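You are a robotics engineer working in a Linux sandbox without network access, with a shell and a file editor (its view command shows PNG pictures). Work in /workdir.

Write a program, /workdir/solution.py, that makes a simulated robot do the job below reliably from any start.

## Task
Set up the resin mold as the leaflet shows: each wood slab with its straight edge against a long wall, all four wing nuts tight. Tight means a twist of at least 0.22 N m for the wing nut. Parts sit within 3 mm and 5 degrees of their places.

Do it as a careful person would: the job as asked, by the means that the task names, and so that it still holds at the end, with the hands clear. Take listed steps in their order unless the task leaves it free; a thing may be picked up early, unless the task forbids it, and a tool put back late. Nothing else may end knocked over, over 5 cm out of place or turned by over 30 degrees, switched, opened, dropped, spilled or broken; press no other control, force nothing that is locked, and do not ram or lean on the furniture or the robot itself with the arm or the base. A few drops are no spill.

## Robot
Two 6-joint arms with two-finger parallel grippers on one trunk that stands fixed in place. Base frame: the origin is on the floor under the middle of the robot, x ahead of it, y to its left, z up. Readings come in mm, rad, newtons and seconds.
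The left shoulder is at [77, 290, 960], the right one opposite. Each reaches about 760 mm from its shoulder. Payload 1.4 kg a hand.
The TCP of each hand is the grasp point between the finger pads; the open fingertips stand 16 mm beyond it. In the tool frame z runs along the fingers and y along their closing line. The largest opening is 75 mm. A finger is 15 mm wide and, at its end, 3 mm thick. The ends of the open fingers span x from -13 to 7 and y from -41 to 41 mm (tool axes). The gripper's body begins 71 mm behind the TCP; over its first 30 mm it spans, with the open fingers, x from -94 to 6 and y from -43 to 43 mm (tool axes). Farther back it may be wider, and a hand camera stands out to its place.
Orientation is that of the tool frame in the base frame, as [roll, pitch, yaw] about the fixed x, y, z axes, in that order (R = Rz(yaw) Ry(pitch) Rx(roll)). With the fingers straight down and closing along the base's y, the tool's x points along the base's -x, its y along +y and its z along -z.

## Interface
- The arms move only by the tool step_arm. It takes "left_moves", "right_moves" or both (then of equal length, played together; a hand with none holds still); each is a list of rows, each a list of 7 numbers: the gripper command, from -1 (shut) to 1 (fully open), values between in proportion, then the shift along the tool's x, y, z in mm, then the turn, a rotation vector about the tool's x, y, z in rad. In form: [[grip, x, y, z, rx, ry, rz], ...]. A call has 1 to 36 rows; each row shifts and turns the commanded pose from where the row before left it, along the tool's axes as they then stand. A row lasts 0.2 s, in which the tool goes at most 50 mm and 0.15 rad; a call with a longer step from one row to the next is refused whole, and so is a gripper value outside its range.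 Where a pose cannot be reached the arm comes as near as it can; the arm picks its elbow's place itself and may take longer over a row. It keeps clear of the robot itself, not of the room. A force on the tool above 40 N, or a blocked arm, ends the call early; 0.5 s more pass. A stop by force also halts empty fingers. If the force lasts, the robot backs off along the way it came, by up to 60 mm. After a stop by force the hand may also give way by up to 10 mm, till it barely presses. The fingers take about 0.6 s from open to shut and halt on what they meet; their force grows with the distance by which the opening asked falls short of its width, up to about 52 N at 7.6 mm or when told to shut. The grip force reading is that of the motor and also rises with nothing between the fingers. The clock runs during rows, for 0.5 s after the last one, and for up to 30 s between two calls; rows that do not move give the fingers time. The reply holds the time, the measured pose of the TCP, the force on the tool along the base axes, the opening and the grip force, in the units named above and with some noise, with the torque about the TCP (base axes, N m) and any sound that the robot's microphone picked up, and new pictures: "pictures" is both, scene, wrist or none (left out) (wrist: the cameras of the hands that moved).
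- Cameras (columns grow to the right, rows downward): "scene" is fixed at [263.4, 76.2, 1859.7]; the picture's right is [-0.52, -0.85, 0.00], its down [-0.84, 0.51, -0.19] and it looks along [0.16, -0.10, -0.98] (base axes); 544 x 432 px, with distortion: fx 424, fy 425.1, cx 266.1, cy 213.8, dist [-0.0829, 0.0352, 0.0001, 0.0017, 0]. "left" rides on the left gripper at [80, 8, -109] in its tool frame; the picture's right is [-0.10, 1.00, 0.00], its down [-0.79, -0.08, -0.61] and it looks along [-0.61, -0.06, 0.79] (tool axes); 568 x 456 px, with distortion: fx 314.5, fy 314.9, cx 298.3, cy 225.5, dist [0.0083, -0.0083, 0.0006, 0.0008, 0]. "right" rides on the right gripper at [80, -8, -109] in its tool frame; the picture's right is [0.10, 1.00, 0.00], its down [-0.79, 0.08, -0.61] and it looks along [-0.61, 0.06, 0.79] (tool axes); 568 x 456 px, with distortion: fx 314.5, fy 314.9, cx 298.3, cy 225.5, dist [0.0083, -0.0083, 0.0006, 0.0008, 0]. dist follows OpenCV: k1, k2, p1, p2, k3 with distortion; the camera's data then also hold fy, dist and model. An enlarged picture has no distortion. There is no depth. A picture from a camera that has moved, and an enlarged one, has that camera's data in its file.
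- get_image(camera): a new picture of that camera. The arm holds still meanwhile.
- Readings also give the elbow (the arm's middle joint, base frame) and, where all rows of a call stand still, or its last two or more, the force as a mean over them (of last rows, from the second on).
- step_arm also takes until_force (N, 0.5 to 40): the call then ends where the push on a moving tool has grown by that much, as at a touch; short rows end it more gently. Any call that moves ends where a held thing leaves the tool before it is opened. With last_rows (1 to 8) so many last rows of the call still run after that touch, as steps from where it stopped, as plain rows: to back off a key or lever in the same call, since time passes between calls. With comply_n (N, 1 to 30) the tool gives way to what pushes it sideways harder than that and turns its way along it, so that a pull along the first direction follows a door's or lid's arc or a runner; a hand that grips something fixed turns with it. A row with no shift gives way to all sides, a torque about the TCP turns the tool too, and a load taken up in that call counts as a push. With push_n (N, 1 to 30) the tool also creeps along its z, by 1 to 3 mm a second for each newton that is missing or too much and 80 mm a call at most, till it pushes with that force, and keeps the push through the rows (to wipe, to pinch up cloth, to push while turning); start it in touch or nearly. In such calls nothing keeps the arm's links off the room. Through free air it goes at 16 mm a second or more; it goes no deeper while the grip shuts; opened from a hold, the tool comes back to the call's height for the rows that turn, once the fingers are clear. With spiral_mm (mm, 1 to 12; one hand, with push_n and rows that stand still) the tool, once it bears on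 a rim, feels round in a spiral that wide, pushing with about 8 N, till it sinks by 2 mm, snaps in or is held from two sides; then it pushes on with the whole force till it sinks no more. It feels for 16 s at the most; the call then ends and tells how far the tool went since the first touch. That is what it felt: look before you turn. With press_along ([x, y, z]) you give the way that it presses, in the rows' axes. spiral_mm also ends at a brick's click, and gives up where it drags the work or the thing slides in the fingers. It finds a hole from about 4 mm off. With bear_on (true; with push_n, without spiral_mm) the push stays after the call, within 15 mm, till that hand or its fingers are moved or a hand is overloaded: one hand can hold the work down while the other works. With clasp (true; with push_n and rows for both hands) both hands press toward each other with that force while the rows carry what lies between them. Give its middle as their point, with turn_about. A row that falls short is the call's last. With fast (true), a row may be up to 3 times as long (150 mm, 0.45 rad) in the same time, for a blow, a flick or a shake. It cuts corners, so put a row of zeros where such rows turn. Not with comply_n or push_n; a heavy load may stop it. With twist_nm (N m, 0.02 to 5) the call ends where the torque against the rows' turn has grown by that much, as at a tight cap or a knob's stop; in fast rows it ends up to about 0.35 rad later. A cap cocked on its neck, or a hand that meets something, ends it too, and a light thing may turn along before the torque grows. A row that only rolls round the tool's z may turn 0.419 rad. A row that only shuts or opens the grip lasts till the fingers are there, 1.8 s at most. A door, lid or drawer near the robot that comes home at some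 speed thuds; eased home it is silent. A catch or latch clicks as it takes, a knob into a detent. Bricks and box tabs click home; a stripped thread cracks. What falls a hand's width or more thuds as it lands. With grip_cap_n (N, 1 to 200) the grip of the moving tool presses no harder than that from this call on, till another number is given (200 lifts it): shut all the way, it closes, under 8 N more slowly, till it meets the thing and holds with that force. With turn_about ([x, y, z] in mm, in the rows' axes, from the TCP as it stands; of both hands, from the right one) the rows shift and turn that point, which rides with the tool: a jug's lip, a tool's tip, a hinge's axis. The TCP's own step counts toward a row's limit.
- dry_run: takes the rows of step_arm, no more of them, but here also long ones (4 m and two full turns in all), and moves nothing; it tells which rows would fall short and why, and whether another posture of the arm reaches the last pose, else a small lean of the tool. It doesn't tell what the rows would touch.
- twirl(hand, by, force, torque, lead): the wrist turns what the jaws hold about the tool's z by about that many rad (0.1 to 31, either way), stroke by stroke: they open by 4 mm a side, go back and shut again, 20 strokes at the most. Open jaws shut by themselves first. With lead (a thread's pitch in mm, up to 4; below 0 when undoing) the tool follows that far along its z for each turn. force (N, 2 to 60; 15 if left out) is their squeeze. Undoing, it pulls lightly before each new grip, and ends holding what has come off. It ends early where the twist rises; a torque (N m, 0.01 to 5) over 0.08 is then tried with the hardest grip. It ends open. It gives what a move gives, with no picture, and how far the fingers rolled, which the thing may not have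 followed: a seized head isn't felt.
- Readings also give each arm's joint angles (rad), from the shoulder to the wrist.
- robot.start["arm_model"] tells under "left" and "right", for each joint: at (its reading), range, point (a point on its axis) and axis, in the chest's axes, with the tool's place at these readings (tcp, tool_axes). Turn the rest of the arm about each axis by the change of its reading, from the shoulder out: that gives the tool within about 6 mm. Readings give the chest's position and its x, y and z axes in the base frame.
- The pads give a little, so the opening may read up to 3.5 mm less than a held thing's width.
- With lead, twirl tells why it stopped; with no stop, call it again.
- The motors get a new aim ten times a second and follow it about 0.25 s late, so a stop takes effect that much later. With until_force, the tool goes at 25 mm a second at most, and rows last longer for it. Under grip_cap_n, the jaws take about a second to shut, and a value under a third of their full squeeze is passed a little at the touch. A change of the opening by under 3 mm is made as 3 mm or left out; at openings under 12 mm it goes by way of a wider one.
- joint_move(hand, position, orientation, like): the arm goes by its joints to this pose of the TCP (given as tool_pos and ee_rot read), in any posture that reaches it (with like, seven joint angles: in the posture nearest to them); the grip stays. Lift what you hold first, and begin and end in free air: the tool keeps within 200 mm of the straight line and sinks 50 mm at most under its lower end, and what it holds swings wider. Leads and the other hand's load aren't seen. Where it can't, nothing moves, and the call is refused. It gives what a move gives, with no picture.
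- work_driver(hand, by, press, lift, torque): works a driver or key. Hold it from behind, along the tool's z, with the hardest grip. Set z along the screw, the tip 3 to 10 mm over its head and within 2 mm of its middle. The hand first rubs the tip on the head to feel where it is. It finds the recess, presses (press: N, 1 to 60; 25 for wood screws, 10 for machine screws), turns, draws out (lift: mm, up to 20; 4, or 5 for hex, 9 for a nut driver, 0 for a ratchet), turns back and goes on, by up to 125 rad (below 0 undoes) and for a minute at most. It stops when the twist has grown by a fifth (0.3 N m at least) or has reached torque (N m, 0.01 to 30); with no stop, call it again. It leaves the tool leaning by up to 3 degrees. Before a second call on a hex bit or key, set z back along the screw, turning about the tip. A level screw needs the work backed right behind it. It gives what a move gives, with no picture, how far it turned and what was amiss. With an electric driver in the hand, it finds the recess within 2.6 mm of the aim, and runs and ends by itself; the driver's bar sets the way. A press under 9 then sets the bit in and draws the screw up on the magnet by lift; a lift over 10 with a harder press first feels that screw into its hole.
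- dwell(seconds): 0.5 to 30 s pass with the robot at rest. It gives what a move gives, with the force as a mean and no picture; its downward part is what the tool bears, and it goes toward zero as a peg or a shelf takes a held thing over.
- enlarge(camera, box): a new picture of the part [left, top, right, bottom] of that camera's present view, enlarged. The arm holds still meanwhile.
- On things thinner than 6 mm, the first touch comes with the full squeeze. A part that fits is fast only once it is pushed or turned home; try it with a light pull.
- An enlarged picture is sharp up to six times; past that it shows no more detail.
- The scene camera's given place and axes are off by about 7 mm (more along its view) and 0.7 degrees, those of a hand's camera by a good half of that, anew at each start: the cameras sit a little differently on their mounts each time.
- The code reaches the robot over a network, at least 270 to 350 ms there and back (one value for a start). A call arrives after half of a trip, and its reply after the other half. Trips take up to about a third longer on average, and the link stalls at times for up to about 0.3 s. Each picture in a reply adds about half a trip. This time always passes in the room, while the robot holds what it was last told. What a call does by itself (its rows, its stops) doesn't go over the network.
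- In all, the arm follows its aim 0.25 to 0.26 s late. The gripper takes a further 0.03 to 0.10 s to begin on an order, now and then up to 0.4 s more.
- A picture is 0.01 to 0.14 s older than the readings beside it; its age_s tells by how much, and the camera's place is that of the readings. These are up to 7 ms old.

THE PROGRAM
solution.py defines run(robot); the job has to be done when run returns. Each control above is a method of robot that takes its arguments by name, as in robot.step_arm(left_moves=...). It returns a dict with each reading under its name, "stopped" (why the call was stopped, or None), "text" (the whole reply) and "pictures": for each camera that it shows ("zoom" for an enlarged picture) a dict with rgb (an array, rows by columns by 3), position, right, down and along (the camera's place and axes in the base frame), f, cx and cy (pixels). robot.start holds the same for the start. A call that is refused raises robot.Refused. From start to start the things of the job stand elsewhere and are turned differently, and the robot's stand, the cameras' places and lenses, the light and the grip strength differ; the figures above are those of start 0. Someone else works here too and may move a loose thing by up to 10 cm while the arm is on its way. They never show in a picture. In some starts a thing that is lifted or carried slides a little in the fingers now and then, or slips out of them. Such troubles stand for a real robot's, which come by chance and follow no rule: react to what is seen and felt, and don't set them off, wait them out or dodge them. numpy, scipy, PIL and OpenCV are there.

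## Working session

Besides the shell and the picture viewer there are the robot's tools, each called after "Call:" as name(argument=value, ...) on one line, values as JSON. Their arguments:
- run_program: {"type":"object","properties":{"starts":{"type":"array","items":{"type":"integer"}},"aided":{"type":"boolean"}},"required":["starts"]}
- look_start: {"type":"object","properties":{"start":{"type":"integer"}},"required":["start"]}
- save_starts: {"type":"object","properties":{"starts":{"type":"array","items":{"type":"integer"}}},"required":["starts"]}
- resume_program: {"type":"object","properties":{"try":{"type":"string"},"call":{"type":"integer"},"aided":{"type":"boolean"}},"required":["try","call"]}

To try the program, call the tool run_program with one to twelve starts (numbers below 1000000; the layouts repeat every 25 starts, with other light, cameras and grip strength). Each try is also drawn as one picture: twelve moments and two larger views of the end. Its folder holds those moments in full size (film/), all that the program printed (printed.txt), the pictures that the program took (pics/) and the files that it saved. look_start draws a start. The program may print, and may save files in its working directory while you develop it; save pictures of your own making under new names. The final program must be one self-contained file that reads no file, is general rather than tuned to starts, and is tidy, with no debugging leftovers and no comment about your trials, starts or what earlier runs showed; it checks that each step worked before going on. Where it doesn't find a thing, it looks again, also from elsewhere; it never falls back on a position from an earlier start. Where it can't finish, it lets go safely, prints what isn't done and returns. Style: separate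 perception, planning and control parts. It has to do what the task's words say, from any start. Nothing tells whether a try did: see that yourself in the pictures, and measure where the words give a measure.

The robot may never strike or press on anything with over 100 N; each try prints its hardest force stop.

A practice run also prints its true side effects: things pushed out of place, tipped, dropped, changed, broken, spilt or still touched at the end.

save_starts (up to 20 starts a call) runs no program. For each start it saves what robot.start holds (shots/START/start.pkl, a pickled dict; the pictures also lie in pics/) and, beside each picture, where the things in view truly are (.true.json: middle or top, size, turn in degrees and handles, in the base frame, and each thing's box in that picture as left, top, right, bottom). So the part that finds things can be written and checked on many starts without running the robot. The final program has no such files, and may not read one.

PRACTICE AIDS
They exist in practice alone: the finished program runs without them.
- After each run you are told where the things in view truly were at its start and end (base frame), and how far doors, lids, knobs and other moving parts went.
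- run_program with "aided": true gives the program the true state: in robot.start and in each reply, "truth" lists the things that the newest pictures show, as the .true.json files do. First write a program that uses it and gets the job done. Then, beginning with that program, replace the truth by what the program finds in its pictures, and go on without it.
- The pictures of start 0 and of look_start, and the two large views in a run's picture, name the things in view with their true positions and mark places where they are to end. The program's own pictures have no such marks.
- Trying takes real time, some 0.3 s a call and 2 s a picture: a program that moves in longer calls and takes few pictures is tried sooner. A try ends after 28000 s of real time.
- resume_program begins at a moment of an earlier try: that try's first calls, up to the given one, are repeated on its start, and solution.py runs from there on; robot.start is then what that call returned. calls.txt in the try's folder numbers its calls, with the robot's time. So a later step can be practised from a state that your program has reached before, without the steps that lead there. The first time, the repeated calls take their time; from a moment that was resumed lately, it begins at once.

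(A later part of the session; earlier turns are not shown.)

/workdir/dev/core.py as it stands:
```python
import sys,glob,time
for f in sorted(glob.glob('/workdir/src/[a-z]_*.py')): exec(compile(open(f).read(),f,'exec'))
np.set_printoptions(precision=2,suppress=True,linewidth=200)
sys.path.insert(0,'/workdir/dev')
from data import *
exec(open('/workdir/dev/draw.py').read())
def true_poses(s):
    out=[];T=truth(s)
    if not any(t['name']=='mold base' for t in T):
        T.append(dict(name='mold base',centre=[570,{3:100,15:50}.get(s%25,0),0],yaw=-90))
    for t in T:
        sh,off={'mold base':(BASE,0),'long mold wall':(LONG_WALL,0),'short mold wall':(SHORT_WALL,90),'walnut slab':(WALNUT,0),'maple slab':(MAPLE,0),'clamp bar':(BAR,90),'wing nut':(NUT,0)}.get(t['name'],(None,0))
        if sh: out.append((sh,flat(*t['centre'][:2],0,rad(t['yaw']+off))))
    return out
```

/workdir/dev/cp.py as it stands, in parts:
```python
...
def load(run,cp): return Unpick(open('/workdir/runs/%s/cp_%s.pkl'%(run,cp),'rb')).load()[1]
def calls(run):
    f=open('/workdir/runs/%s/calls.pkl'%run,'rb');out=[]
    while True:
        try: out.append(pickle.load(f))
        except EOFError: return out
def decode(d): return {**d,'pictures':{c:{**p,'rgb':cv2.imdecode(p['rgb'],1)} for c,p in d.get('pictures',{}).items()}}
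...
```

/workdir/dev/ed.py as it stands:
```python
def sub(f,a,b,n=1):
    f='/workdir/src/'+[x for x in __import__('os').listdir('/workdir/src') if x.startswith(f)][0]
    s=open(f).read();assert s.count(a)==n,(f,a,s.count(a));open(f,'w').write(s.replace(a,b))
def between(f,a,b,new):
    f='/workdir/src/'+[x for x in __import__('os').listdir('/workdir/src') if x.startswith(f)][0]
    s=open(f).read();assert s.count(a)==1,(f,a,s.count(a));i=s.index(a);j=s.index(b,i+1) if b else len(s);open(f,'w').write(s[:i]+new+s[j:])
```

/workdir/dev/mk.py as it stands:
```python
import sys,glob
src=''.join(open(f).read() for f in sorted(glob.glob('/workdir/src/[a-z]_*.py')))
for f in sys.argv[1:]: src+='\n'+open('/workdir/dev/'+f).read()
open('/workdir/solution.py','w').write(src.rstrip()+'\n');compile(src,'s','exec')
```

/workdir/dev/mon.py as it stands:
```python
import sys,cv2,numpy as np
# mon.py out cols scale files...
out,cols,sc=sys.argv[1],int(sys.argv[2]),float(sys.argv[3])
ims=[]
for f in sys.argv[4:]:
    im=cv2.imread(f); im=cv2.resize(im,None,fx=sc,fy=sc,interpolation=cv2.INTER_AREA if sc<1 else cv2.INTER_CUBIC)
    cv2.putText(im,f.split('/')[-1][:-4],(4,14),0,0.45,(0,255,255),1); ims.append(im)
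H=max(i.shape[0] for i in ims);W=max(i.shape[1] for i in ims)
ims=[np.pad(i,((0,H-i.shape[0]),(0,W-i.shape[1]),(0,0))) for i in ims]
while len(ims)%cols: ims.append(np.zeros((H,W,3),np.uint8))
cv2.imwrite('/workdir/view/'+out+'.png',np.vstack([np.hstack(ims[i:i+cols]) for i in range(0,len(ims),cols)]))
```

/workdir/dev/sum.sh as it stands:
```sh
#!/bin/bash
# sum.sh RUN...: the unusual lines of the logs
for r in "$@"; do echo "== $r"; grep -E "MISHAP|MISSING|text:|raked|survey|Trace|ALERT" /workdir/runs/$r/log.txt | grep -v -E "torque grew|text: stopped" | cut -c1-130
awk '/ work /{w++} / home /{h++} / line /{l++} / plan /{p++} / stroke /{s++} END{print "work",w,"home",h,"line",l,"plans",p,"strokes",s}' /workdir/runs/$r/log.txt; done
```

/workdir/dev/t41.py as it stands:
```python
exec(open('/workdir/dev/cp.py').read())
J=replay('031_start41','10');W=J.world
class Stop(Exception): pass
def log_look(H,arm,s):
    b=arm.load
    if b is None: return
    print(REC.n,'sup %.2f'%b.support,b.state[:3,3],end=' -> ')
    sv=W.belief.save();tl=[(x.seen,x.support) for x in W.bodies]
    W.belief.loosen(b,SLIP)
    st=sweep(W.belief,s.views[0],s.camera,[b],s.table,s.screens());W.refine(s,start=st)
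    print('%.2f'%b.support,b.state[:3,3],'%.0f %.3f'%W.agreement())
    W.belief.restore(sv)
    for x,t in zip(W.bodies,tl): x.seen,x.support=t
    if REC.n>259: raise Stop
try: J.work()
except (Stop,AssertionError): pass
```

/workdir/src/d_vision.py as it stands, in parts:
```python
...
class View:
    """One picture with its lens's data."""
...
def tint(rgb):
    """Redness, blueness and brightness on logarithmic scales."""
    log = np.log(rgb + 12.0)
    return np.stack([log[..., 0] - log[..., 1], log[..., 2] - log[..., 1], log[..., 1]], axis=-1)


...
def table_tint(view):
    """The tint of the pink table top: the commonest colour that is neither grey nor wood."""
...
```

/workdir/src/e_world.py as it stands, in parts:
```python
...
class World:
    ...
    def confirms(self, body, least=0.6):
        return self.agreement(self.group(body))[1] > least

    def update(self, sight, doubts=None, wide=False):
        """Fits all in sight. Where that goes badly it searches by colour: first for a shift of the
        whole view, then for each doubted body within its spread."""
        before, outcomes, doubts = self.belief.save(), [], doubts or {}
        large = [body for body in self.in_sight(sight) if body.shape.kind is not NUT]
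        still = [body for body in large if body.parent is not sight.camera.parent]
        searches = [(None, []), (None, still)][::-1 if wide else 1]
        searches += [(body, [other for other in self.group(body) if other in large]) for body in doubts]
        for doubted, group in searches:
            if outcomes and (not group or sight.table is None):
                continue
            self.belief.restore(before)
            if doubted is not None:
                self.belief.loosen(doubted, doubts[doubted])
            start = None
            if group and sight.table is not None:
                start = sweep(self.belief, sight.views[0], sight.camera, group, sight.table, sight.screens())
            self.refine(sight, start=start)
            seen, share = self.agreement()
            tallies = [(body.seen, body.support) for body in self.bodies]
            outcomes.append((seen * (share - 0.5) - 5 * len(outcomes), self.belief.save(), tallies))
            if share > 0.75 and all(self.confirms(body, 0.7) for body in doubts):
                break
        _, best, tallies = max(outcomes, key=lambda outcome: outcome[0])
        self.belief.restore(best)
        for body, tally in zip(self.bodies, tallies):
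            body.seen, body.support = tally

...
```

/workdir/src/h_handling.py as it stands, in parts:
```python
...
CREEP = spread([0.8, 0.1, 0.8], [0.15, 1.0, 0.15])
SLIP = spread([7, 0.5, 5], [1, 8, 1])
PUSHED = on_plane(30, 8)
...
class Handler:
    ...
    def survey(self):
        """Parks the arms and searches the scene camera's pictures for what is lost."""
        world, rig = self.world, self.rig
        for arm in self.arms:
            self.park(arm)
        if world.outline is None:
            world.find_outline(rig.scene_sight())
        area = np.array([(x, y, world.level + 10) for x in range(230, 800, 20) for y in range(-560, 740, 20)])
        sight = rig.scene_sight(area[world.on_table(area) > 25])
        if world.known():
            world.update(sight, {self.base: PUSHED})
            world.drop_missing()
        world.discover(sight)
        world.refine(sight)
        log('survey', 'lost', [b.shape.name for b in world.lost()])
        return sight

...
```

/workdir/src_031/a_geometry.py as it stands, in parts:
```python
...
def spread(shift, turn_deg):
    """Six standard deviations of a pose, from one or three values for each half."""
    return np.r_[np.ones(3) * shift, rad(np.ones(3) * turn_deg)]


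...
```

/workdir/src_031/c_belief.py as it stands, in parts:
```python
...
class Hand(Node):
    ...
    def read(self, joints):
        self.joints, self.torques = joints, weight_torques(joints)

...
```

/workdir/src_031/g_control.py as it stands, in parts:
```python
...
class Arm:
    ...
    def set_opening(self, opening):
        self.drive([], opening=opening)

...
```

```bash
cd /workdir && cat > dev/e1.py <<'EOF'
exec(open('/workdir/dev/ed.py').read())
sub('e_','''            if share > 0.75 and all(self.confirms(body, 0.7) for body in doubts):''','''            if share > 0.75 and all(self.confirms(body, 0.86 if isinstance(body.parent, Hand) else 0.7) for body in doubts):''')
sub('h_','SLIP = spread([7, 0.5, 5], [1, 8, 1])','SLIP = spread([10, 0.5, 6], [1, 8, 1])')
EOF
python dev/e1.py; python dev/t41.py; grep -B2 -A12 "left the tool" runs/031_start41/log.txt | grep -v " try " | cut -c1-200 | head -50
```

```text
243 sup 0.91 [-11.6   0.2  27.3] -> 0.92 [-12.2   0.2  27.8] 549 0.879
244 sup 0.96 [-10.4   0.2  31.9] -> 0.83 [-10.3   0.3  32. ] 972 0.946
245 sup 0.94 [-10.5   0.3  32. ] -> 0.94 [-10.6   0.3  32.1] 950 0.967
246 sup 0.93 [-10.6   0.3  31.9] -> 0.93 [-10.6   0.3  31.9] 949 0.967
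247 sup 0.92 [-10.7   0.3  31.8] -> 0.93 [-10.7   0.3  31.8] 951 0.967
248 sup 0.94 [-10.6   0.3  31.9] -> 0.93 [-10.6   0.3  31.9] 948 0.965
258 sup 0.95 [-11.9   0.3  30.9] -> 0.94 [-11.9   0.3  30.9] 1052 0.970
259 sup 0.92 [-12.1   0.3  31.2] -> 0.93 [-12.2   0.2  31.3] 1031 0.964
260 sup 0.95 [-12.    0.2  31.4] -> 0.95 [-12.    0.1  31.4] 1041 0.972
141   lower [-0.3  0.4 -0.6  0.1  0.3  0.1]
142   shut 47.4 48.4
143    text: stopped in row 5 (right hand): the held thing left the tool; the commanded pose is now the measured one
143 MISHAP the right arm was stopped: stopped in row 5 (right hand): the held thing left the tool; the commanded pose is now the measured one
146 MISHAP the walnut slab slipped from the fingers
146   ALERT dropped walnut slab [ 464.5 -464.6  761.1]
--
350    look r 305 0.86 
350   held [ 1.7  0.1  0.1  0.1 -0.4  0.2]
351    text: stopped in row 15 (right hand): the held thing left the tool; the commanded pose is now the measured one
351 MISHAP the right arm was stopped: stopped in row 15 (right hand): the held thing left the tool; the commanded pose is now the measured one
351   ALERT dropped wing nut [ 392.  -136.8  769.9]
```

```bash
cd /workdir && cat > dev/e1.py <<'EOF'
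exec(open('/workdir/dev/ed.py').read())
sub('h_','''        for arm in self.arms:
            if arm.load is not None and arm.opening < 1.2:''','''        for arm in self.arms:
            if arm.load is not None:
                arm.set_opening(0)
            if arm.load is not None and arm.opening < 1.2:''')
EOF
python dev/e1.py; python dev/mk.py dbg.py full.py; cat dev/full.py; rm -rf src_031; cp -r src src_033; df -h /workdir | tail -1; du -sh runs
```

```text
def run(robot):
    try: Job(Recorder(robot)).work()
    except SystemExit: pass
/dev/vda        252G  6.5G   75G   9% /
4.7G	runs
```

Call:
run_program(starts=[100,101,102,103,104,105,106,107,108,109,110,111])

```text
start 100: the program ran to its end; ended at 1501 s after 520 calls; force stops 0; side effects: none; picture: runs/033_start100/film.png
truly, at the start (base frame, mm): long mold wall middle [564.0, 175.0, 753.0], turned 1.0 degrees; short mold wall middle [365.0, 108.0, 753.0], turned 4.0 degrees; walnut slab middle [578.0, -194.0, 749.0], turned -5.0 degrees; clamp bar middle [507.0, 347.0, 749.0], turned 84.0 degrees; long mold wall middle [618.0, 266.0, 753.0], turned 1.0 degrees; short mold wall middle [414.0, -144.0, 753.0], turned -11.0 degrees; maple slab middle [502.0, -312.0, 749.0], turned -2.0 degrees; clamp bar middle [569.0, 426.0, 749.0], turned -103.0 degrees; wing nut middle [392.0, -433.0, 750.0], turned -129.0 degrees; wing nut middle [446.0, -442.0, 750.0], turned 84.0 degrees; wing nut middle [490.0, -385.0, 750.0], turned 96.0 degrees; wing nut middle [709.0, -273.0, 750.0], turned 104.0 degrees; mold base middle [570.0, 0.0, 772.0], turned -90.0 degrees
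truly, at the end (base frame, mm): long mold wall middle [481.0, 10.0, 768.0], turned -93.0 degrees; short mold wall middle [569.0, 121.0, 768.0], turned 87.0 degrees; walnut slab middle [516.0, 6.0, 764.0], turned -93.0 degrees; clamp bar middle [566.0, 66.0, 782.0], turned 87.0 degrees; long mold wall middle [644.0, 0.0, 768.0], turned 87.0 degrees; short mold wall middle [554.0, -111.0, 768.0], turned -93.0 degrees; maple slab middle [609.0, 3.0, 764.0], turned 87.0 degrees; clamp bar middle [559.0, -54.0, 782.0], turned -93.0 degrees; wing nut middle [478.0, -49.0, 801.0], turned 114.0 degrees; wing nut middle [647.0, 61.0, 801.0], turned 56.0 degrees; wing nut middle [485.0, 70.0, 801.0], turned 61.0 degrees; wing nut middle [640.0, -59.0, 801.0], turned -142.0 degrees

start 101: the program ran to its end; ended at 1414 s after 470 calls; force stops 0; side effects: none; picture: runs/033_start101/film.png
truly, at the start (base frame, mm): long mold wall middle [526.0, 352.0, 753.0], turned 3.0 degrees; short mold wall middle [378.0, 231.0, 753.0], turned 177.0 degrees; walnut slab middle [473.0, -51.0, 749.0], turned 5.0 degrees; clamp bar middle [483.0, 580.0, 749.0], turned -95.0 degrees; long mold wall middle [622.0, 438.0, 753.0], turned -1.0 degrees; short mold wall middle [428.0, 98.0, 753.0], turned 0.0 degrees; maple slab middle [528.0, -130.0, 749.0], turned -3.0 degrees; clamp bar middle [546.0, 494.0, 749.0], turned -91.0 degrees; wing nut middle [568.0, -280.0, 750.0], turned -45.0 degrees; wing nut middle [431.0, -244.0, 750.0], turned -151.0 degrees; wing nut middle [517.0, -204.0, 750.0], turned 81.0 degrees; wing nut middle [759.0, -195.0, 750.0], turned 46.0 degrees; mold base middle [570.0, 150.0, 772.0], turned -90.0 degrees
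truly, at the end (base frame, mm): long mold wall middle [480.0, 155.0, 768.0], turned -93.0 degrees; short mold wall middle [566.0, 267.0, 768.0], turned 87.0 degrees; walnut slab middle [515.0, 152.0, 764.0], turned -93.0 degrees; clamp bar middle [564.0, 212.0, 782.0], turned -93.0 degrees; long mold wall middle [643.0, 147.0, 768.0], turned 87.0 degrees; short mold wall middle [555.0, 35.0, 768.0], turned 87.0 degrees; maple slab middle [608.0, 148.0, 764.0], turned 87.0 degrees; clamp bar middle [558.0, 93.0, 782.0], turned -93.0 degrees; wing nut middle [645.0, 208.0, 801.0], turned 69.0 degrees; wing nut middle [483.0, 215.0, 801.0], turned -114.0 degrees; wing nut middle [477.0, 95.0, 801.0], turned 40.0 degrees; wing nut middle [639.0, 88.0, 801.0], turned -126.0 degrees

start 102: the program ran to its end; ended at 471 s after 169 calls; force stops 0; side effects: none; picture: runs/033_start102/film.png
truly, at the start (base frame, mm): long mold wall middle [520.0, 285.0, 753.0], turned -4.0 degrees; short mold wall middle [395.0, 167.0, 753.0], turned -141.0 degrees; walnut slab middle [559.0, -103.0, 749.0], turned 2.0 degrees; clamp bar middle [591.0, 407.0, 749.0], turned 99.0 degrees; long mold wall middle [540.0, 344.0, 753.0], turned -4.0 degrees; short mold wall middle [412.0, 1.0, 753.0], turned 3.0 degrees; maple slab middle [489.0, -178.0, 749.0], turned 3.0 degrees; clamp bar middle [671.0, 533.0, 749.0], turned 51.0 degrees; wing nut middle [443.0, -273.0, 750.0], turned 85.0 degrees; wing nut middle [549.0, -246.0, 750.0], turned 160.0 degrees; wing nut middle [511.0, -355.0, 750.0], turned -36.0 degrees; wing nut middle [570.0, -330.0, 750.0], turned 92.0 degrees; mold base middle [570.0, 100.0, 772.0], turned -90.0 degrees
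truly, at the end (base frame, mm): long mold wall middle [338.0, 98.0, 768.0], turned -90.0 degrees; short mold wall middle [420.0, 214.0, 768.0], turned -90.0 degrees; walnut slab middle [373.0, 96.0, 764.0], turned -90.0 degrees; clamp bar middle [591.0, 407.0, 749.0], turned 99.0 degrees; long mold wall middle [501.0, 98.0, 768.0], turned 90.0 degrees; short mold wall middle [420.0, -19.0, 768.0], turned -90.0 degrees; maple slab middle [489.0, -178.0, 749.0], turned 3.0 degrees; clamp bar middle [671.0, 533.0, 749.0], turned 51.0 degrees; wing nut middle [443.0, -273.0, 750.0], turned 85.0 degrees; wing nut middle [549.0, -246.0, 750.0], turned 160.0 degrees; wing nut middle [511.0, -355.0, 750.0], turned -36.0 degrees; wing nut middle [570.0, -330.0, 750.0], turned 92.0 degrees
Not done: the maple slab, the maple slab against its wall, a clamp bar, a clamp bar, a wing nut, a wing nut, a wing nut, a wing nut, putting the mold back

start 103: the program crashed; ended at 6 s after 3 calls; force stops 0; side effects: none; picture: runs/033_start103/film.png
truly, at the start (base frame, mm): long mold wall middle [510.0, 288.0, 753.0], turned -3.0 degrees; short mold wall middle [390.0, 180.0, 753.0], turned 156.0 degrees; walnut slab middle [572.0, -106.0, 749.0], turned 1.0 degrees; clamp bar middle [495.0, 410.0, 749.0], turned -78.0 degrees; long mold wall middle [592.0, 339.0, 753.0], turned -178.0 degrees; short mold wall middle [393.0, -35.0, 753.0], turned 24.0 degrees; maple slab middle [478.0, -180.0, 749.0], turned 3.0 degrees; clamp bar middle [623.0, 556.0, 749.0], turned -70.0 degrees; wing nut middle [378.0, -272.0, 750.0], turned -79.0 degrees; wing nut middle [485.0, -332.0, 750.0], turned 52.0 degrees; wing nut middle [615.0, -331.0, 750.0],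 turned 86.0 degrees; wing nut middle [699.0, -241.0, 750.0], turned -97.0 degrees
truly, at the end (base frame, mm): long mold wall middle [510.0, 288.0, 753.0], turned -3.0 degrees; short mold wall middle [390.0, 180.0, 753.0], turned 156.0 degrees; walnut slab middle [572.0, -106.0, 749.0], turned 1.0 degrees; clamp bar middle [495.0, 410.0, 749.0], turned -78.0 degrees; long mold wall middle [592.0, 339.0, 753.0], turned -178.0 degrees; short mold wall middle [393.0, -35.0, 753.0], turned 24.0 degrees; maple slab middle [478.0, -180.0, 749.0], turned 3.0 degrees; clamp bar middle [623.0, 556.0, 749.0], turned -70.0 degrees; wing nut middle [378.0, -272.0, 750.0], turned -79.0 degrees; wing nut middle [485.0, -332.0, 750.0], turned 52.0 degrees; wing nut middle [615.0, -331.0, 750.0], turned 86.0 degrees; wing nut middle [699.0, -241.0, 750.0], turned -97.0 degrees
Traceback (most recent call last):
  File "solution.py", line 2656, in run
    try: Job(Recorder(robot)).work()
         ~~~~~~~~~~~~~~~~~~~~~~~~~^^
  File "solution.py", line 2580, in work
    if not self.persist(steps[self.done][1]):
           ~~~~~~~~~~~~^^^^^^^^^^^^^^^^^^^^^
  File "solution.py", line 2565, in persist
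    step()
    ~~~~^^
  File "solution.py", line 2408, in explore
    sight = self.survey()
  File "solution.py", line 1970, in survey
    world.find_outline(rig.scene_sight())
    ~~~~~~~~~~~~~~~~~~^^^^^^^^^^^^^^^^^^^
  File "solution.py", line 1304, in find_outline
    self.outline = table_outline(TopView(sight.views, sight.camera.pose, [], self.level, WORK_AREA, 2.0), sight.table)
                   ~~~~~~~~~~~~~^^^^^^^^^^^^^^^^^^^^^^^^^^^^^^^^^^^^^^^^^^^^^^^^^^^^^^^^^^^^^^^^^^^^^^^^^^^^^^^^^^^^^^
  File "solution.py", line 913, in table_outline
    mask = cv2.morphologyEx((top.likeness("table", table) > 0.5).astype(np.uint8), cv2.MORPH_OPEN, np.ones((5, 5)))
                             ~~~~~~~~~~~~^^^^^^^^^^^^^^^^
  File "solution.py", line 890, in likeness
    return likeness(self.tints, colour, table) * self.known
           ~~~~~~~~^^^^^^^^^^^^^^^^^^^^^^^^^^^
  File "solution.py", line 825, in likeness
    off = (((tints - table - usual) / tolerance) ** 2).sum(axis=-1)
             ~~~~~~^~~~~~~
TypeError: unsupported operand type(s) for -: 'float' and 'NoneType'

start 104: the program ran to its end; ended at 1459 s after 492 calls; force stops 0; side effects: none; picture: runs/033_start104/film.png
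truly, at the start (base frame, mm): long mold wall middle [518.0, 209.0, 753.0], turned 0.0 degrees; short mold wall middle [398.0, 74.0, 753.0], turned 4.0 degrees; walnut slab middle [546.0, -195.0, 749.0], turned 0.0 degrees; clamp bar middle [484.0, 349.0, 749.0], turned 79.0 degrees; long mold wall middle [529.0, 269.0, 753.0], turned 1.0 degrees; short mold wall middle [387.0, -128.0, 753.0], turned 0.0 degrees; maple slab middle [635.0, -285.0, 749.0], turned -4.0 degrees; clamp bar middle [521.0, 470.0, 749.0], turned -78.0 degrees; wing nut middle [446.0, -365.0, 750.0], turned 39.0 degrees; wing nut middle [535.0, -408.0, 750.0], turned -127.0 degrees; wing nut middle [564.0, -478.0, 750.0], turned 42.0 degrees; wing nut middle [721.0, -404.0, 750.0], turned 26.0 degrees; mold base middle [570.0, 0.0, 772.0], turned -90.0 degrees
truly, at the end (base frame, mm): long mold wall middle [644.0, 0.0, 768.0], turned 88.0 degrees; short mold wall middle [566.0, 119.0, 768.0], turned -92.0 degrees; walnut slab middle [516.0, 3.0, 764.0], turned -92.0 degrees; clamp bar middle [565.0, 65.0, 782.0], turned 88.0 degrees; long mold wall middle [481.0, 6.0, 768.0], turned -92.0 degrees; short mold wall middle [557.0, -113.0, 768.0], turned -92.0 degrees; maple slab middle [610.0, 2.0, 764.0], turned 88.0 degrees; clamp bar middle [560.0, -57.0, 782.0], turned -92.0 degrees; wing nut middle [484.0, 67.0, 801.0], turned 64.0 degrees; wing nut middle [479.0, -53.0, 801.0], turned -141.0 degrees; wing nut middle [646.0, 61.0, 801.0], turned -119.0 degrees; wing nut middle [641.0, -59.0, 801.0], turned 44.0 degrees

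start 105: the program ran to its end; ended at 1448 s after 490 calls; force stops 0; side effects: none; picture: runs/033_start105/film.png
truly, at the start (base frame, mm): long mold wall middle [526.0, 363.0, 753.0], turned 0.0 degrees; short mold wall middle [417.0, 248.0, 753.0], turned 12.0 degrees; walnut slab middle [510.0, -49.0, 749.0], turned 172.0 degrees; clamp bar middle [541.0, 466.0, 749.0], turned -92.0 degrees; long mold wall middle [513.0, 414.0, 753.0], turned 2.0 degrees; short mold wall middle [432.0, 81.0, 753.0], turned -4.0 degrees; maple slab middle [562.0, -184.0, 749.0], turned -2.0 degrees; clamp bar middle [518.0, 597.0, 749.0], turned 37.0 degrees; wing nut middle [393.0, -197.0, 750.0], turned 13.0 degrees; wing nut middle [546.0, -283.0, 750.0], turned -96.0 degrees; wing nut middle [463.0, -272.0, 750.0], turned 141.0 degrees; wing nut middle [600.0, -274.0, 750.0], turned -52.0 degrees; mold base middle [570.0, 150.0, 772.0], turned -90.0 degrees
truly, at the end (base frame, mm): long mold wall middle [474.0, 158.0, 768.0], turned -95.0 degrees; short mold wall middle [564.0, 268.0, 768.0], turned -95.0 degrees; walnut slab middle [509.0, 154.0, 764.0], turned -95.0 degrees; clamp bar middle [561.0, 212.0, 782.0], turned -95.0 degrees; long mold wall middle [637.0, 145.0, 768.0], turned 85.0 degrees; short mold wall middle [545.0, 36.0, 768.0], turned -95.0 degrees; maple slab middle [602.0, 148.0, 764.0], turned 85.0 degrees; clamp bar middle [551.0, 94.0, 782.0], turned -95.0 degrees; wing nut middle [480.0, 219.0, 801.0], turned 64.0 degrees; wing nut middle [641.0, 206.0, 801.0], turned 71.0 degrees; wing nut middle [470.0, 99.0, 801.0], turned -139.0 degrees; wing nut middle [632.0, 86.0, 801.0], turned 53.0 degrees

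start 106: the program ran to its end; ended at 1465 s after 499 calls; force stops 0; side effects: none; picture: runs/033_start106/film.png
truly, at the start (base frame, mm): long mold wall middle [527.0, 261.0, 753.0], turned -1.0 degrees; short mold wall middle [391.0, 107.0, 753.0], turned -174.0 degrees; walnut slab middle [522.0, -150.0, 749.0], turned -10.0 degrees; clamp bar middle [592.0, 370.0, 749.0], turned -89.0 degrees; long mold wall middle [550.0, 303.0, 753.0], turned -1.0 degrees; short mold wall middle [374.0, -79.0, 753.0], turned -1.0 degrees; maple slab middle [530.0, -250.0, 749.0], turned 0.0 degrees; clamp bar middle [558.0, 471.0, 749.0], turned -73.0 degrees; wing nut middle [466.0, -378.0, 750.0], turned -70.0 degrees; wing nut middle [407.0, -344.0, 750.0], turned 148.0 degrees; wing nut middle [590.0, -316.0, 750.0], turned 22.0 degrees; wing nut middle [636.0, -413.0, 750.0], turned -176.0 degrees; mold base middle [570.0, 50.0, 772.0], turned -90.0 degrees
truly, at the end (base frame, mm): long mold wall middle [484.0, 55.0, 768.0], turned -92.0 degrees; short mold wall middle [568.0, 168.0, 768.0], turned -92.0 degrees; walnut slab middle [519.0, 53.0, 764.0], turned -92.0 degrees; clamp bar middle [563.0, -8.0, 782.0], turned -92.0 degrees; long mold wall middle [647.0, 49.0, 768.0], turned 88.0 degrees; short mold wall middle [561.0, -64.0, 768.0], turned -92.0 degrees; maple slab middle [612.0, 49.0, 764.0], turned 88.0 degrees; clamp bar middle [568.0, 113.0, 782.0], turned -92.0 degrees; wing nut middle [483.0, -4.0, 801.0], turned 41.0 degrees; wing nut middle [486.0, 115.0, 801.0], turned -113.0 degrees; wing nut middle [648.0, 110.0, 801.0], turned 67.0 degrees; wing nut middle [644.0, -10.0, 801.0], turned -137.0 degrees

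start 107: the program ran to its end; ended at 1527 s after 526 calls; force stops 0; side effects: none; picture: runs/033_start107/film.png
truly, at the start (base frame, mm): long mold wall middle [548.0, 172.0, 753.0], turned 1.0 degrees; short mold wall middle [371.0, 112.0, 753.0], turned -8.0 degrees; walnut slab middle [543.0, -222.0, 749.0], turned -1.0 degrees; clamp bar middle [607.0, 349.0, 749.0], turned -84.0 degrees; long mold wall middle [498.0, 253.0, 753.0], turned 3.0 degrees; short mold wall middle [399.0, -100.0, 753.0], turned -19.0 degrees; maple slab middle [510.0, -310.0, 749.0], turned -2.0 degrees; clamp bar middle [538.0, 470.0, 749.0], turned 54.0 degrees; wing nut middle [563.0, -404.0, 750.0], turned -156.0 degrees; wing nut middle [444.0, -462.0, 750.0], turned -23.0 degrees; wing nut middle [505.0, -452.0, 750.0], turned -159.0 degrees; wing nut middle [659.0, -398.0, 750.0], turned 138.0 degrees; mold base middle [570.0, 0.0, 772.0], turned -90.0 degrees
truly, at the end (base frame, mm): long mold wall middle [646.0, -3.0, 768.0], turned 88.0 degrees; short mold wall middle [570.0, 117.0, 768.0], turned -92.0 degrees; walnut slab middle [518.0, 2.0, 764.0], turned -92.0 degrees; clamp bar middle [563.0, -58.0, 782.0], turned -92.0 degrees; long mold wall middle [483.0, 4.0, 768.0], turned -92.0 degrees; short mold wall middle [559.0, -115.0, 768.0], turned -92.0 degrees; maple slab middle [611.0, 1.0, 764.0], turned 87.0 degrees; clamp bar middle [567.0, 62.0, 782.0], turned 88.0 degrees; wing nut middle [481.0, -55.0, 801.0], turned -143.0 degrees; wing nut middle [486.0, 65.0, 801.0], turned 63.0 degrees; wing nut middle [648.0, 58.0, 801.0], turned -122.0 degrees; wing nut middle [643.0, -62.0, 801.0], turned -140.0 degrees

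start 108: the program ran to its end; ended at 1391 s after 484 calls; force stops 2, the hardest at 40 N; side effects: none; picture: runs/033_start108/film.png
truly, at the start (base frame, mm): long mold wall middle [492.0, 198.0, 753.0], turned -1.0 degrees; short mold wall middle [434.0, -3.0, 753.0], turned 179.0 degrees; walnut slab middle [542.0, -198.0, 749.0], turned 1.0 degrees; clamp bar middle [549.0, 317.0, 749.0], turned -91.0 degrees; long mold wall middle [564.0, 262.0, 753.0], turned -5.0 degrees; short mold wall middle [394.0, -124.0, 753.0], turned -2.0 degrees; maple slab middle [574.0, -293.0, 749.0], turned 8.0 degrees; clamp bar middle [544.0, 446.0, 749.0], turned 18.0 degrees; wing nut middle [530.0, -460.0, 750.0], turned 112.0 degrees; wing nut middle [633.0, -380.0, 750.0], turned 16.0 degrees; wing nut middle [600.0, -444.0, 750.0], turned 93.0 degrees; wing nut middle [766.0, -436.0, 750.0], turned -67.0 degrees; mold base middle [570.0, 0.0, 772.0], turned -90.0 degrees
truly, at the end (base frame, mm): long mold wall middle [506.0, -276.0, 768.0], turned 91.0 degrees; short mold wall middle [426.0, -393.0, 768.0], turned 91.0 degrees; walnut slab middle [378.0, -279.0, 764.0], turned -90.0 degrees; clamp bar middle [423.0, -217.0, 782.0], turned -89.0 degrees; long mold wall middle [343.0, -278.0, 768.0], turned -90.0 degrees; short mold wall middle [423.0, -161.0, 768.0], turned -89.0 degrees; maple slab middle [472.0, -275.0, 764.0], turned 91.0 degrees; clamp bar middle [426.0, -338.0, 782.0], turned 91.0 degrees; wing nut middle [343.0, -218.0, 801.0], turned 94.0 degrees; wing nut middle [344.0, -338.0, 801.0], turned 49.0 degrees; wing nut middle [505.0, -216.0, 801.0], turned 65.0 degrees; wing nut middle [766.0, -436.0, 750.0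], turned -67.0 degrees; mold base middle [424.0, -277.0, 772.0], turned -89.0 degrees
Not done: a wing nut, putting the mold back

start 109: the program ran to its end; ended at 1550 s after 542 calls; force stops 0; side effects: none; picture: runs/033_start109/film.png
truly, at the start (base frame, mm): long mold wall middle [565.0, 259.0, 753.0], turned 2.0 degrees; short mold wall middle [387.0, 249.0, 753.0], turned 7.0 degrees; walnut slab middle [490.0, -151.0, 749.0], turned 5.0 degrees; clamp bar middle [461.0, 549.0, 749.0], turned -99.0 degrees; long mold wall middle [609.0, 316.0, 753.0], turned 3.0 degrees; short mold wall middle [372.0, 74.0, 753.0], turned -11.0 degrees; maple slab middle [612.0, -244.0, 749.0], turned 1.0 degrees; clamp bar middle [617.0, 412.0, 749.0], turned -121.0 degrees; wing nut middle [397.0, -333.0, 750.0], turned 25.0 degrees; wing nut middle [563.0, -306.0, 750.0], turned 161.0 degrees; wing nut middle [509.0, -408.0, 750.0], turned 56.0 degrees; wing nut middle [617.0, -415.0, 750.0], turned 107.0 degrees
truly, at the end (base frame, mm): long mold wall middle [481.0, 56.0, 768.0], turned -92.0 degrees; short mold wall middle [567.0, 168.0, 768.0], turned -92.0 degrees; walnut slab middle [516.0, 53.0, 764.0], turned -92.0 degrees; clamp bar middle [564.0, 114.0, 782.0], turned -92.0 degrees; long mold wall middle [644.0, 49.0, 768.0], turned 88.0 degrees; short mold wall middle [558.0, -64.0, 768.0], turned -92.0 degrees; maple slab middle [610.0, 49.0, 764.0], turned 88.0 degrees; clamp bar middle [560.0, -7.0, 782.0], turned -92.0 degrees; wing nut middle [484.0, 116.0, 801.0], turned 63.0 degrees; wing nut middle [646.0, 110.0, 801.0], turned -120.0 degrees; wing nut middle [479.0, -4.0, 801.0], turned 36.0 degrees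; wing nut middle [641.0, -10.0, 801.0], turned 43.0 degrees

start 110: the program ran to its end; ended at 1610 s after 545 calls; force stops 0; side effects: none; picture: runs/033_start110/film.png
truly, at the start (base frame, mm): long mold wall middle [607.0, 182.0, 753.0], turned 4.0 degrees; short mold wall middle [413.0, 160.0, 753.0], turned -32.0 degrees; walnut slab middle [535.0, -201.0, 749.0], turned -2.0 degrees; clamp bar middle [488.0, 310.0, 749.0], turned -89.0 degrees; long mold wall middle [617.0, 245.0, 753.0], turned 4.0 degrees; short mold wall middle [389.0, -37.0, 753.0], turned -12.0 degrees; maple slab middle [514.0, -285.0, 749.0], turned -172.0 degrees; clamp bar middle [633.0, 399.0, 749.0], turned 12.0 degrees; wing nut middle [419.0, -360.0, 750.0], turned 110.0 degrees; wing nut middle [511.0, -370.0, 750.0], turned 45.0 degrees; wing nut middle [461.0, -391.0, 750.0], turned -84.0 degrees; wing nut middle [688.0, -369.0, 750.0], turned 64.0 degrees
truly, at the end (base frame, mm): long mold wall middle [644.0, -6.0, 768.0], turned 86.0 degrees; short mold wall middle [571.0, 116.0, 768.0], turned -94.0 degrees; walnut slab middle [517.0, 3.0, 764.0], turned -94.0 degrees; clamp bar middle [568.0, 61.0, 782.0], turned -94.0 degrees; long mold wall middle [482.0, 6.0, 768.0], turned -94.0 degrees; short mold wall middle [553.0, -115.0, 768.0], turned -94.0 degrees; maple slab middle [610.0, -4.0, 764.0], turned 85.0 degrees; clamp bar middle [559.0, -60.0, 782.0], turned -94.0 degrees; wing nut middle [478.0, -53.0, 801.0], turned -138.0 degrees; wing nut middle [487.0, 67.0, 801.0], turned 63.0 degrees; wing nut middle [648.0, 55.0, 801.0], turned 58.0 degrees; wing nut middle [639.0, -65.0, 801.0], turned 48.0 degrees

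start 111: the program ran to its end; ended at 1522 s after 535 calls; force stops 0; side effects: none; picture: runs/033_start111/film.png
truly, at the start (base frame, mm): long mold wall middle [559.0, 241.0, 753.0], turned -10.0 degrees; short mold wall middle [425.0, 108.0, 753.0], turned 4.0 degrees; walnut slab middle [550.0, -138.0, 749.0], turned -3.0 degrees; clamp bar middle [454.0, 372.0, 749.0], turned -92.0 degrees; long mold wall middle [514.0, 309.0, 753.0], turned -1.0 degrees; short mold wall middle [407.0, -58.0, 753.0], turned -172.0 degrees; maple slab middle [578.0, -242.0, 749.0], turned 8.0 degrees; clamp bar middle [628.0, 438.0, 749.0], turned 163.0 degrees; wing nut middle [425.0, -253.0, 750.0], turned -31.0 degrees; wing nut middle [523.0, -315.0, 750.0], turned 175.0 degrees; wing nut middle [593.0, -317.0, 750.0], turned 158.0 degrees; wing nut middle [759.0, -298.0, 750.0], turned -77.0 degrees; mold base middle [570.0, 50.0, 772.0], turned -90.0 degrees
truly, at the end (base frame, mm): long mold wall middle [504.0, 293.0, 768.0], turned 90.0 degrees; short mold wall middle [421.0, 408.0, 768.0], turned 91.0 degrees; walnut slab middle [376.0, 290.0, 764.0], turned -89.0 degrees; clamp bar middle [422.0, 353.0, 782.0], turned -90.0 degrees; long mold wall middle [341.0, 291.0, 768.0], turned -89.0 degrees; short mold wall middle [423.0, 176.0, 768.0], turned 90.0 degrees; maple slab middle [470.0, 291.0, 764.0], turned 90.0 degrees; clamp bar middle [424.0, 232.0, 782.0], turned 90.0 degrees; wing nut middle [341.0, 352.0, 801.0], turned 67.0 degrees; wing nut middle [342.0, 232.0, 801.0], turned -137.0 degrees; wing nut middle [470.0, -227.0, 748.0], turned -66.0 degrees; wing nut middle [503.0, 354.0, 801.0], turned -118.0 degrees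; mold base middle [423.0, 293.0, 772.0], turned -90.0 degrees
Not done: a wing nut, putting the mold back
```

```bash
cd /workdir && bash dev/sum.sh $(ls runs | grep ^033) | cut -c1-110 | head -120; ls runs/033_start103/pics; python dev/mon.py a 2 1.6 runs/033_start103/pics/000_scene.png runs/033_start103/pics/003_scene.png
```

```text
== 033_start100
  7 survey lost []
410 MISHAP the right arm was stopped: stopped in row 1 (right hand): the held thing left the tool; the command
411   ALERT dropped wing nut [ 711.3 -272.2  768.4]
419 survey lost []
work 16 home 8 line 28 plans 22 strokes 52
== 033_start101
  7 survey lost []
406 MISHAP the wing nut is not where it was
work 14 home 8 line 21 plans 20 strokes 52
== 033_start102
  7 survey lost []
144 MISHAP there is no room to put the maple slab down
147 MISHAP there is no room to put the maple slab down
150 MISHAP there is no room to put the maple slab down
153 MISHAP there is no room to put the maple slab down
156 MISHAP there is no room to put the maple slab down
159 MISHAP there is no room to put the maple slab down
162 MISHAP there is no room to put the maple slab down
165 MISHAP there is no room to put the maple slab down
work 5 home 5 line 10 plans 8 strokes 
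== 033_start103
work  home  line  plans  strokes 
== 033_start104
  7 survey lost []
work 14 home 8 line 23 plans 20 strokes 52
== 033_start105
  7 survey lost []
185   raked [-102.9  -75.7    0. ] 1.0
357 MISHAP the wing nut is not where it was
work 18 home 8 line 27 plans 19 strokes 52
== 033_start106
  7 survey lost []
 27 MISHAP the left arm was stopped: stopped in row 5 (left hand): the held thing left the tool; the commanded
 28   ALERT dropped long wall [524.  247.4 843.6]
 36 survey lost []
work 14 home 8 line 23 plans 21 strokes 52
== 033_start107
  8 survey lost ['short wall']
160 MISHAP the right arm was stopped: stopped in row 5 (right hand): the held thing left the tool; the command
161   ALERT dropped maple slab [ 509.9 -304.7  769.2]
170 survey lost []
208 MISHAP the left arm was stopped: stopped in row 5 (left hand): the held thing left the tool; the commanded
209   ALERT dropped clamp bar [602.5 354.8 767.5]
218 survey lost []
work 12 home 8 line 25 plans 22 strokes 52
== 033_start108
  7 survey lost []
 95 MISHAP the left arm was stopped: stopped in row 5 (left hand): the held thing left the tool; the commanded
 96   ALERT dropped long wall [407.  310.8 772. ]
104 survey lost []
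156 MISHAP the right arm was stopped: stopped in row 19 (right hand): the held thing left the tool; the comman
157   ALERT dropped walnut slab [ 406.9 -291.   762.2]
165 survey lost []
440 MISHAP the fingers did not get down
441 MISHAP the right arm was stopped: stopped in row 3 (right hand): the force on the tool passed its limit at
443 MISHAP the right arm was stopped: stopped in row 1 (right hand): the arm was blocked; the commanded pose i
444 MISHAP the right arm was stopped: stopped in row 3 (right hand): the arm was blocked; the commanded pose i
448    text: right hand out of reach, approached as far as the arm can: row 4 (row 4: joint 3 at its end (1 is
452 survey lost []
453    text: right hand out of reach, approached as far as the arm can: row 1 (row 1: the arm is stretched; sh
454 MISHAP the wing nut is not where it was
458 MISHAP the right arm was stopped: stopped in row 15 (right hand): the arm was blocked (hand on something o
459    text: right hand out of reach, approached as far as the arm can: row 1 (row 1: joint 3 at its end (1 is
461    text: right hand out of reach, approached as far as the arm can: row 1 (row 1: joint 3 at its end (1 is
462    text: right hand out of reach, approached as far as the arm can: row 1 (row 1: joint 3 at its end (1 is
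466 survey lost []
467    text: right hand out of reach, approached as far as the arm can: row 1 (row 1: joint 3 at its end (1 is
472    text: right hand out of reach, approached as far as the arm can: row 10 (row 10: the arm is stretched; 
473    text: right hand out of reach, approached as far as the arm can: row 8 (row 8: the arm is stretched; sh
474    text: right hand out of reach, approached as far as the arm can: row 8 (row 8: the arm is stretched; sh
475    text: right hand out of reach, approached as far as the arm can: row 11 (row 11: the arm is stretched; 
476 MISHAP the fingers did not get down
480 MISHAP the right arm was stopped: stopped in row 5 (right hand): the force on the tool passed its limit at
481    text: right hand out of reach, approached as far as the arm can: row 1 (row 1: joint 3 at its end (1 is
483    text: right hand out of reach, approached as far as the arm can: row 2 (row 2: joint 3 at its end (1 is
484    text: right hand out of reach, approached as far as the arm can: row 1 (row 1: joint 3 at its end (1 is
work 17 home 8 line 27 plans 21 strokes 41
== 033_start109
  7 survey lost []
 49 MISHAP the left arm was stopped: stopped in row 5 (left hand): the held thing left the tool; the commanded
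 50   ALERT dropped short wall [408.3 140.9 784.8]
 58 survey lost []
146 survey lost []
232 MISHAP the left arm was stopped: stopped in row 5 (left hand): the held thing left the tool; the commanded
233   ALERT dropped clamp bar [618.6 398.5 763.5]
241 survey lost []
work 18 home 10 line 22 plans 23 strokes 52
== 033_start110
  6 survey lost []
209   raked [-123.6  -27.     0. ] 1.0
389 MISHAP the wing nut is not where it was
397 survey lost []
458 MISHAP the right arm was stopped: stopped in row 1 (right hand): the held thing left the tool; the command
459   ALERT dropped wing nut [411.3 -66.5 739.9]
467 survey lost []
work 22 home 8 line 29 plans 23 strokes 52
== 033_start111
  8 survey lost []
 76 MISHAP the left arm was stopped: stopped in row 5 (left hand): the held thing left the tool; the commanded
 77   ALERT dropped long wall [556.3 240.3 779.3]
 86 survey lost []
206 MISHAP the clamp bar is not where it was
367 MISHAP the right arm was stopped: stopped in row 13 (right hand): the held thing left the tool; the comman
368   ALERT dropped wing nut [ 450.1 -170.3  785.9]
377 survey lost []
459    text: right hand out of reach, approached as far as the arm can: row 2 (row 2: joint 4 at its end (1 is
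460    text: right hand out of reach, approached as far as the arm can: row 3 (row 3: joint 4 at its end (1 is
462 MISHAP the fingers did not close on the wing nut
471 survey lost []
478 MISHAP the fingers did not close on the wing nut
480    text: right hand out of reach, approached as far as the arm can: row 1 (row 1: the arm can't take that 
487 survey lost []
494 MISHAP the fingers did not close on the wing nut
503 survey lost []
511 MISHAP the fingers did not close on the wing nut
520 survey lost []
522 MISHAP the wing nut is not where it was
525 MISHAP the wing nut is out of reach
528 MISHAP the wing nut is out of reach
000_left.json
000_left.png
000_right.json
000_right.png
000_scene.json
000_scene.png
004_scene.json
004_scene.png[ WARN:0@0.030] global loadsave.cpp:275 findDecoder imread_('runs/033_start103/pics/003_scene.png'): can't open/read file: check file path/integrity
Traceback (most recent call last):
  File "/workdir/dev/mon.py", line 6, in <module>
    im=cv2.imread(f); im=cv2.resize(im,None,fx=sc,fy=sc,interpolation=cv2.INTER_AREA if sc<1 else cv2.INTER_CUBIC)
                         ~~~~~~~~~~^^^^^^^^^^^^^^^^^^^^^^^^^^^^^^^^^^^^^^^^^^^^^^^^^^^^^^^^^^^^^^^^^^^^^^^^^^^^^^^
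cv2.error: OpenCV(4.12.0) /io/opencv/modules/imgproc/src/resize.cpp:4208: error: (-215:Assertion failed) !ssize.empty() in function 'resize'
```

View /workdir/view/a.png

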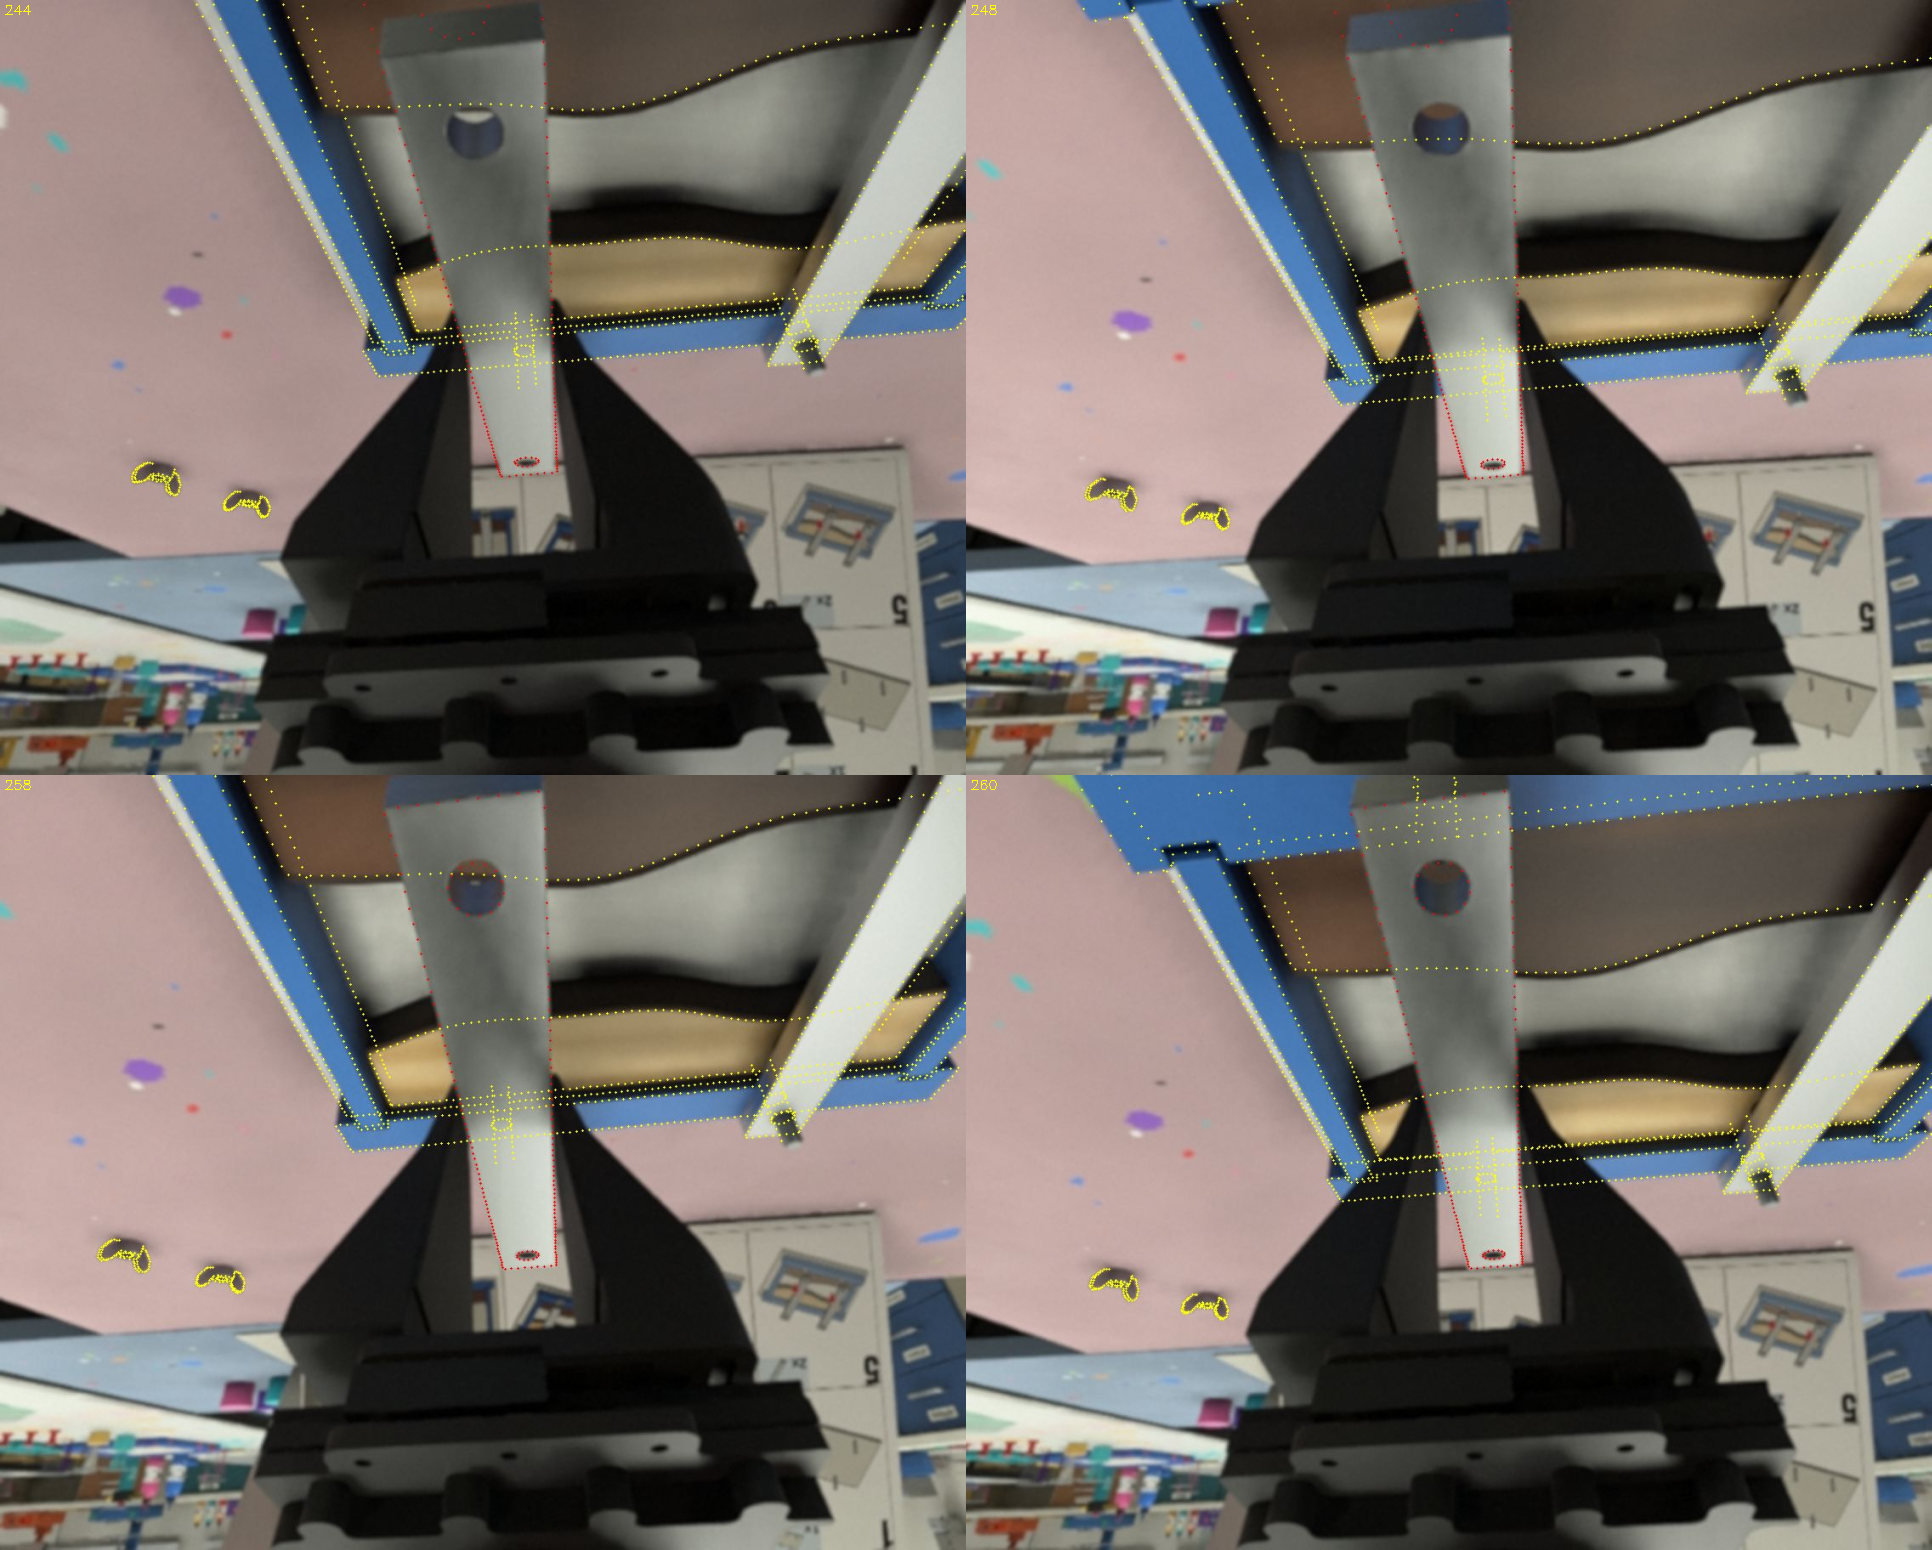

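```bash
cd /workdir && python dev/mon.py b 3 0.9 runs/033_start103/pics/004_scene.png runs/033_start103/pics/000_left.png runs/033_start103/pics/000_right.png; cat > dev/t41.py <<'EOF'
exec(open('/workdir/dev/cp.py').read())
C=calls('033_start103')
v=View(decode(C[-1][2])['pictures']['scene'])
for p in ((200,200),(300,260),(150,120),(330,330),(260,150)): print(p,tint(cv2.blur(v.rgb,(5,5))[p[1],p[0]]))
import glob,pickle
T=[]
for f in sorted(glob.glob('/workdir/shots/*/start.pkl')):
    d=pickle.load(open(f,'rb'))
    for c in ('scene','left','right'):
        t=table_tint(View(d['pictures'][c]))
        if t is None: print(f,c,None)
        else: T.append(t)
T=np.array(T);print(len(T),np.percentile(T,[0,5,50,95,100],axis=0))
EOF
python dev/t41.py; ls shots | wc -l
```

```text
(200, 200) [0.  0.1 4.8]
(300, 260) [0.  0.1 5. ]
(150, 120) [0.  0.1 5.1]
(330, 330) [-0.1  0.   4.6]
(260, 150) [-0.1  0.1  5.1]
75 [[ 0.1 -0.1  4.9]
 [ 0.1 -0.   4.9]
 [ 0.2  0.   5.1]
 [ 0.2  0.1  5.3]
 [ 0.2  0.1  5.4]]
25
```

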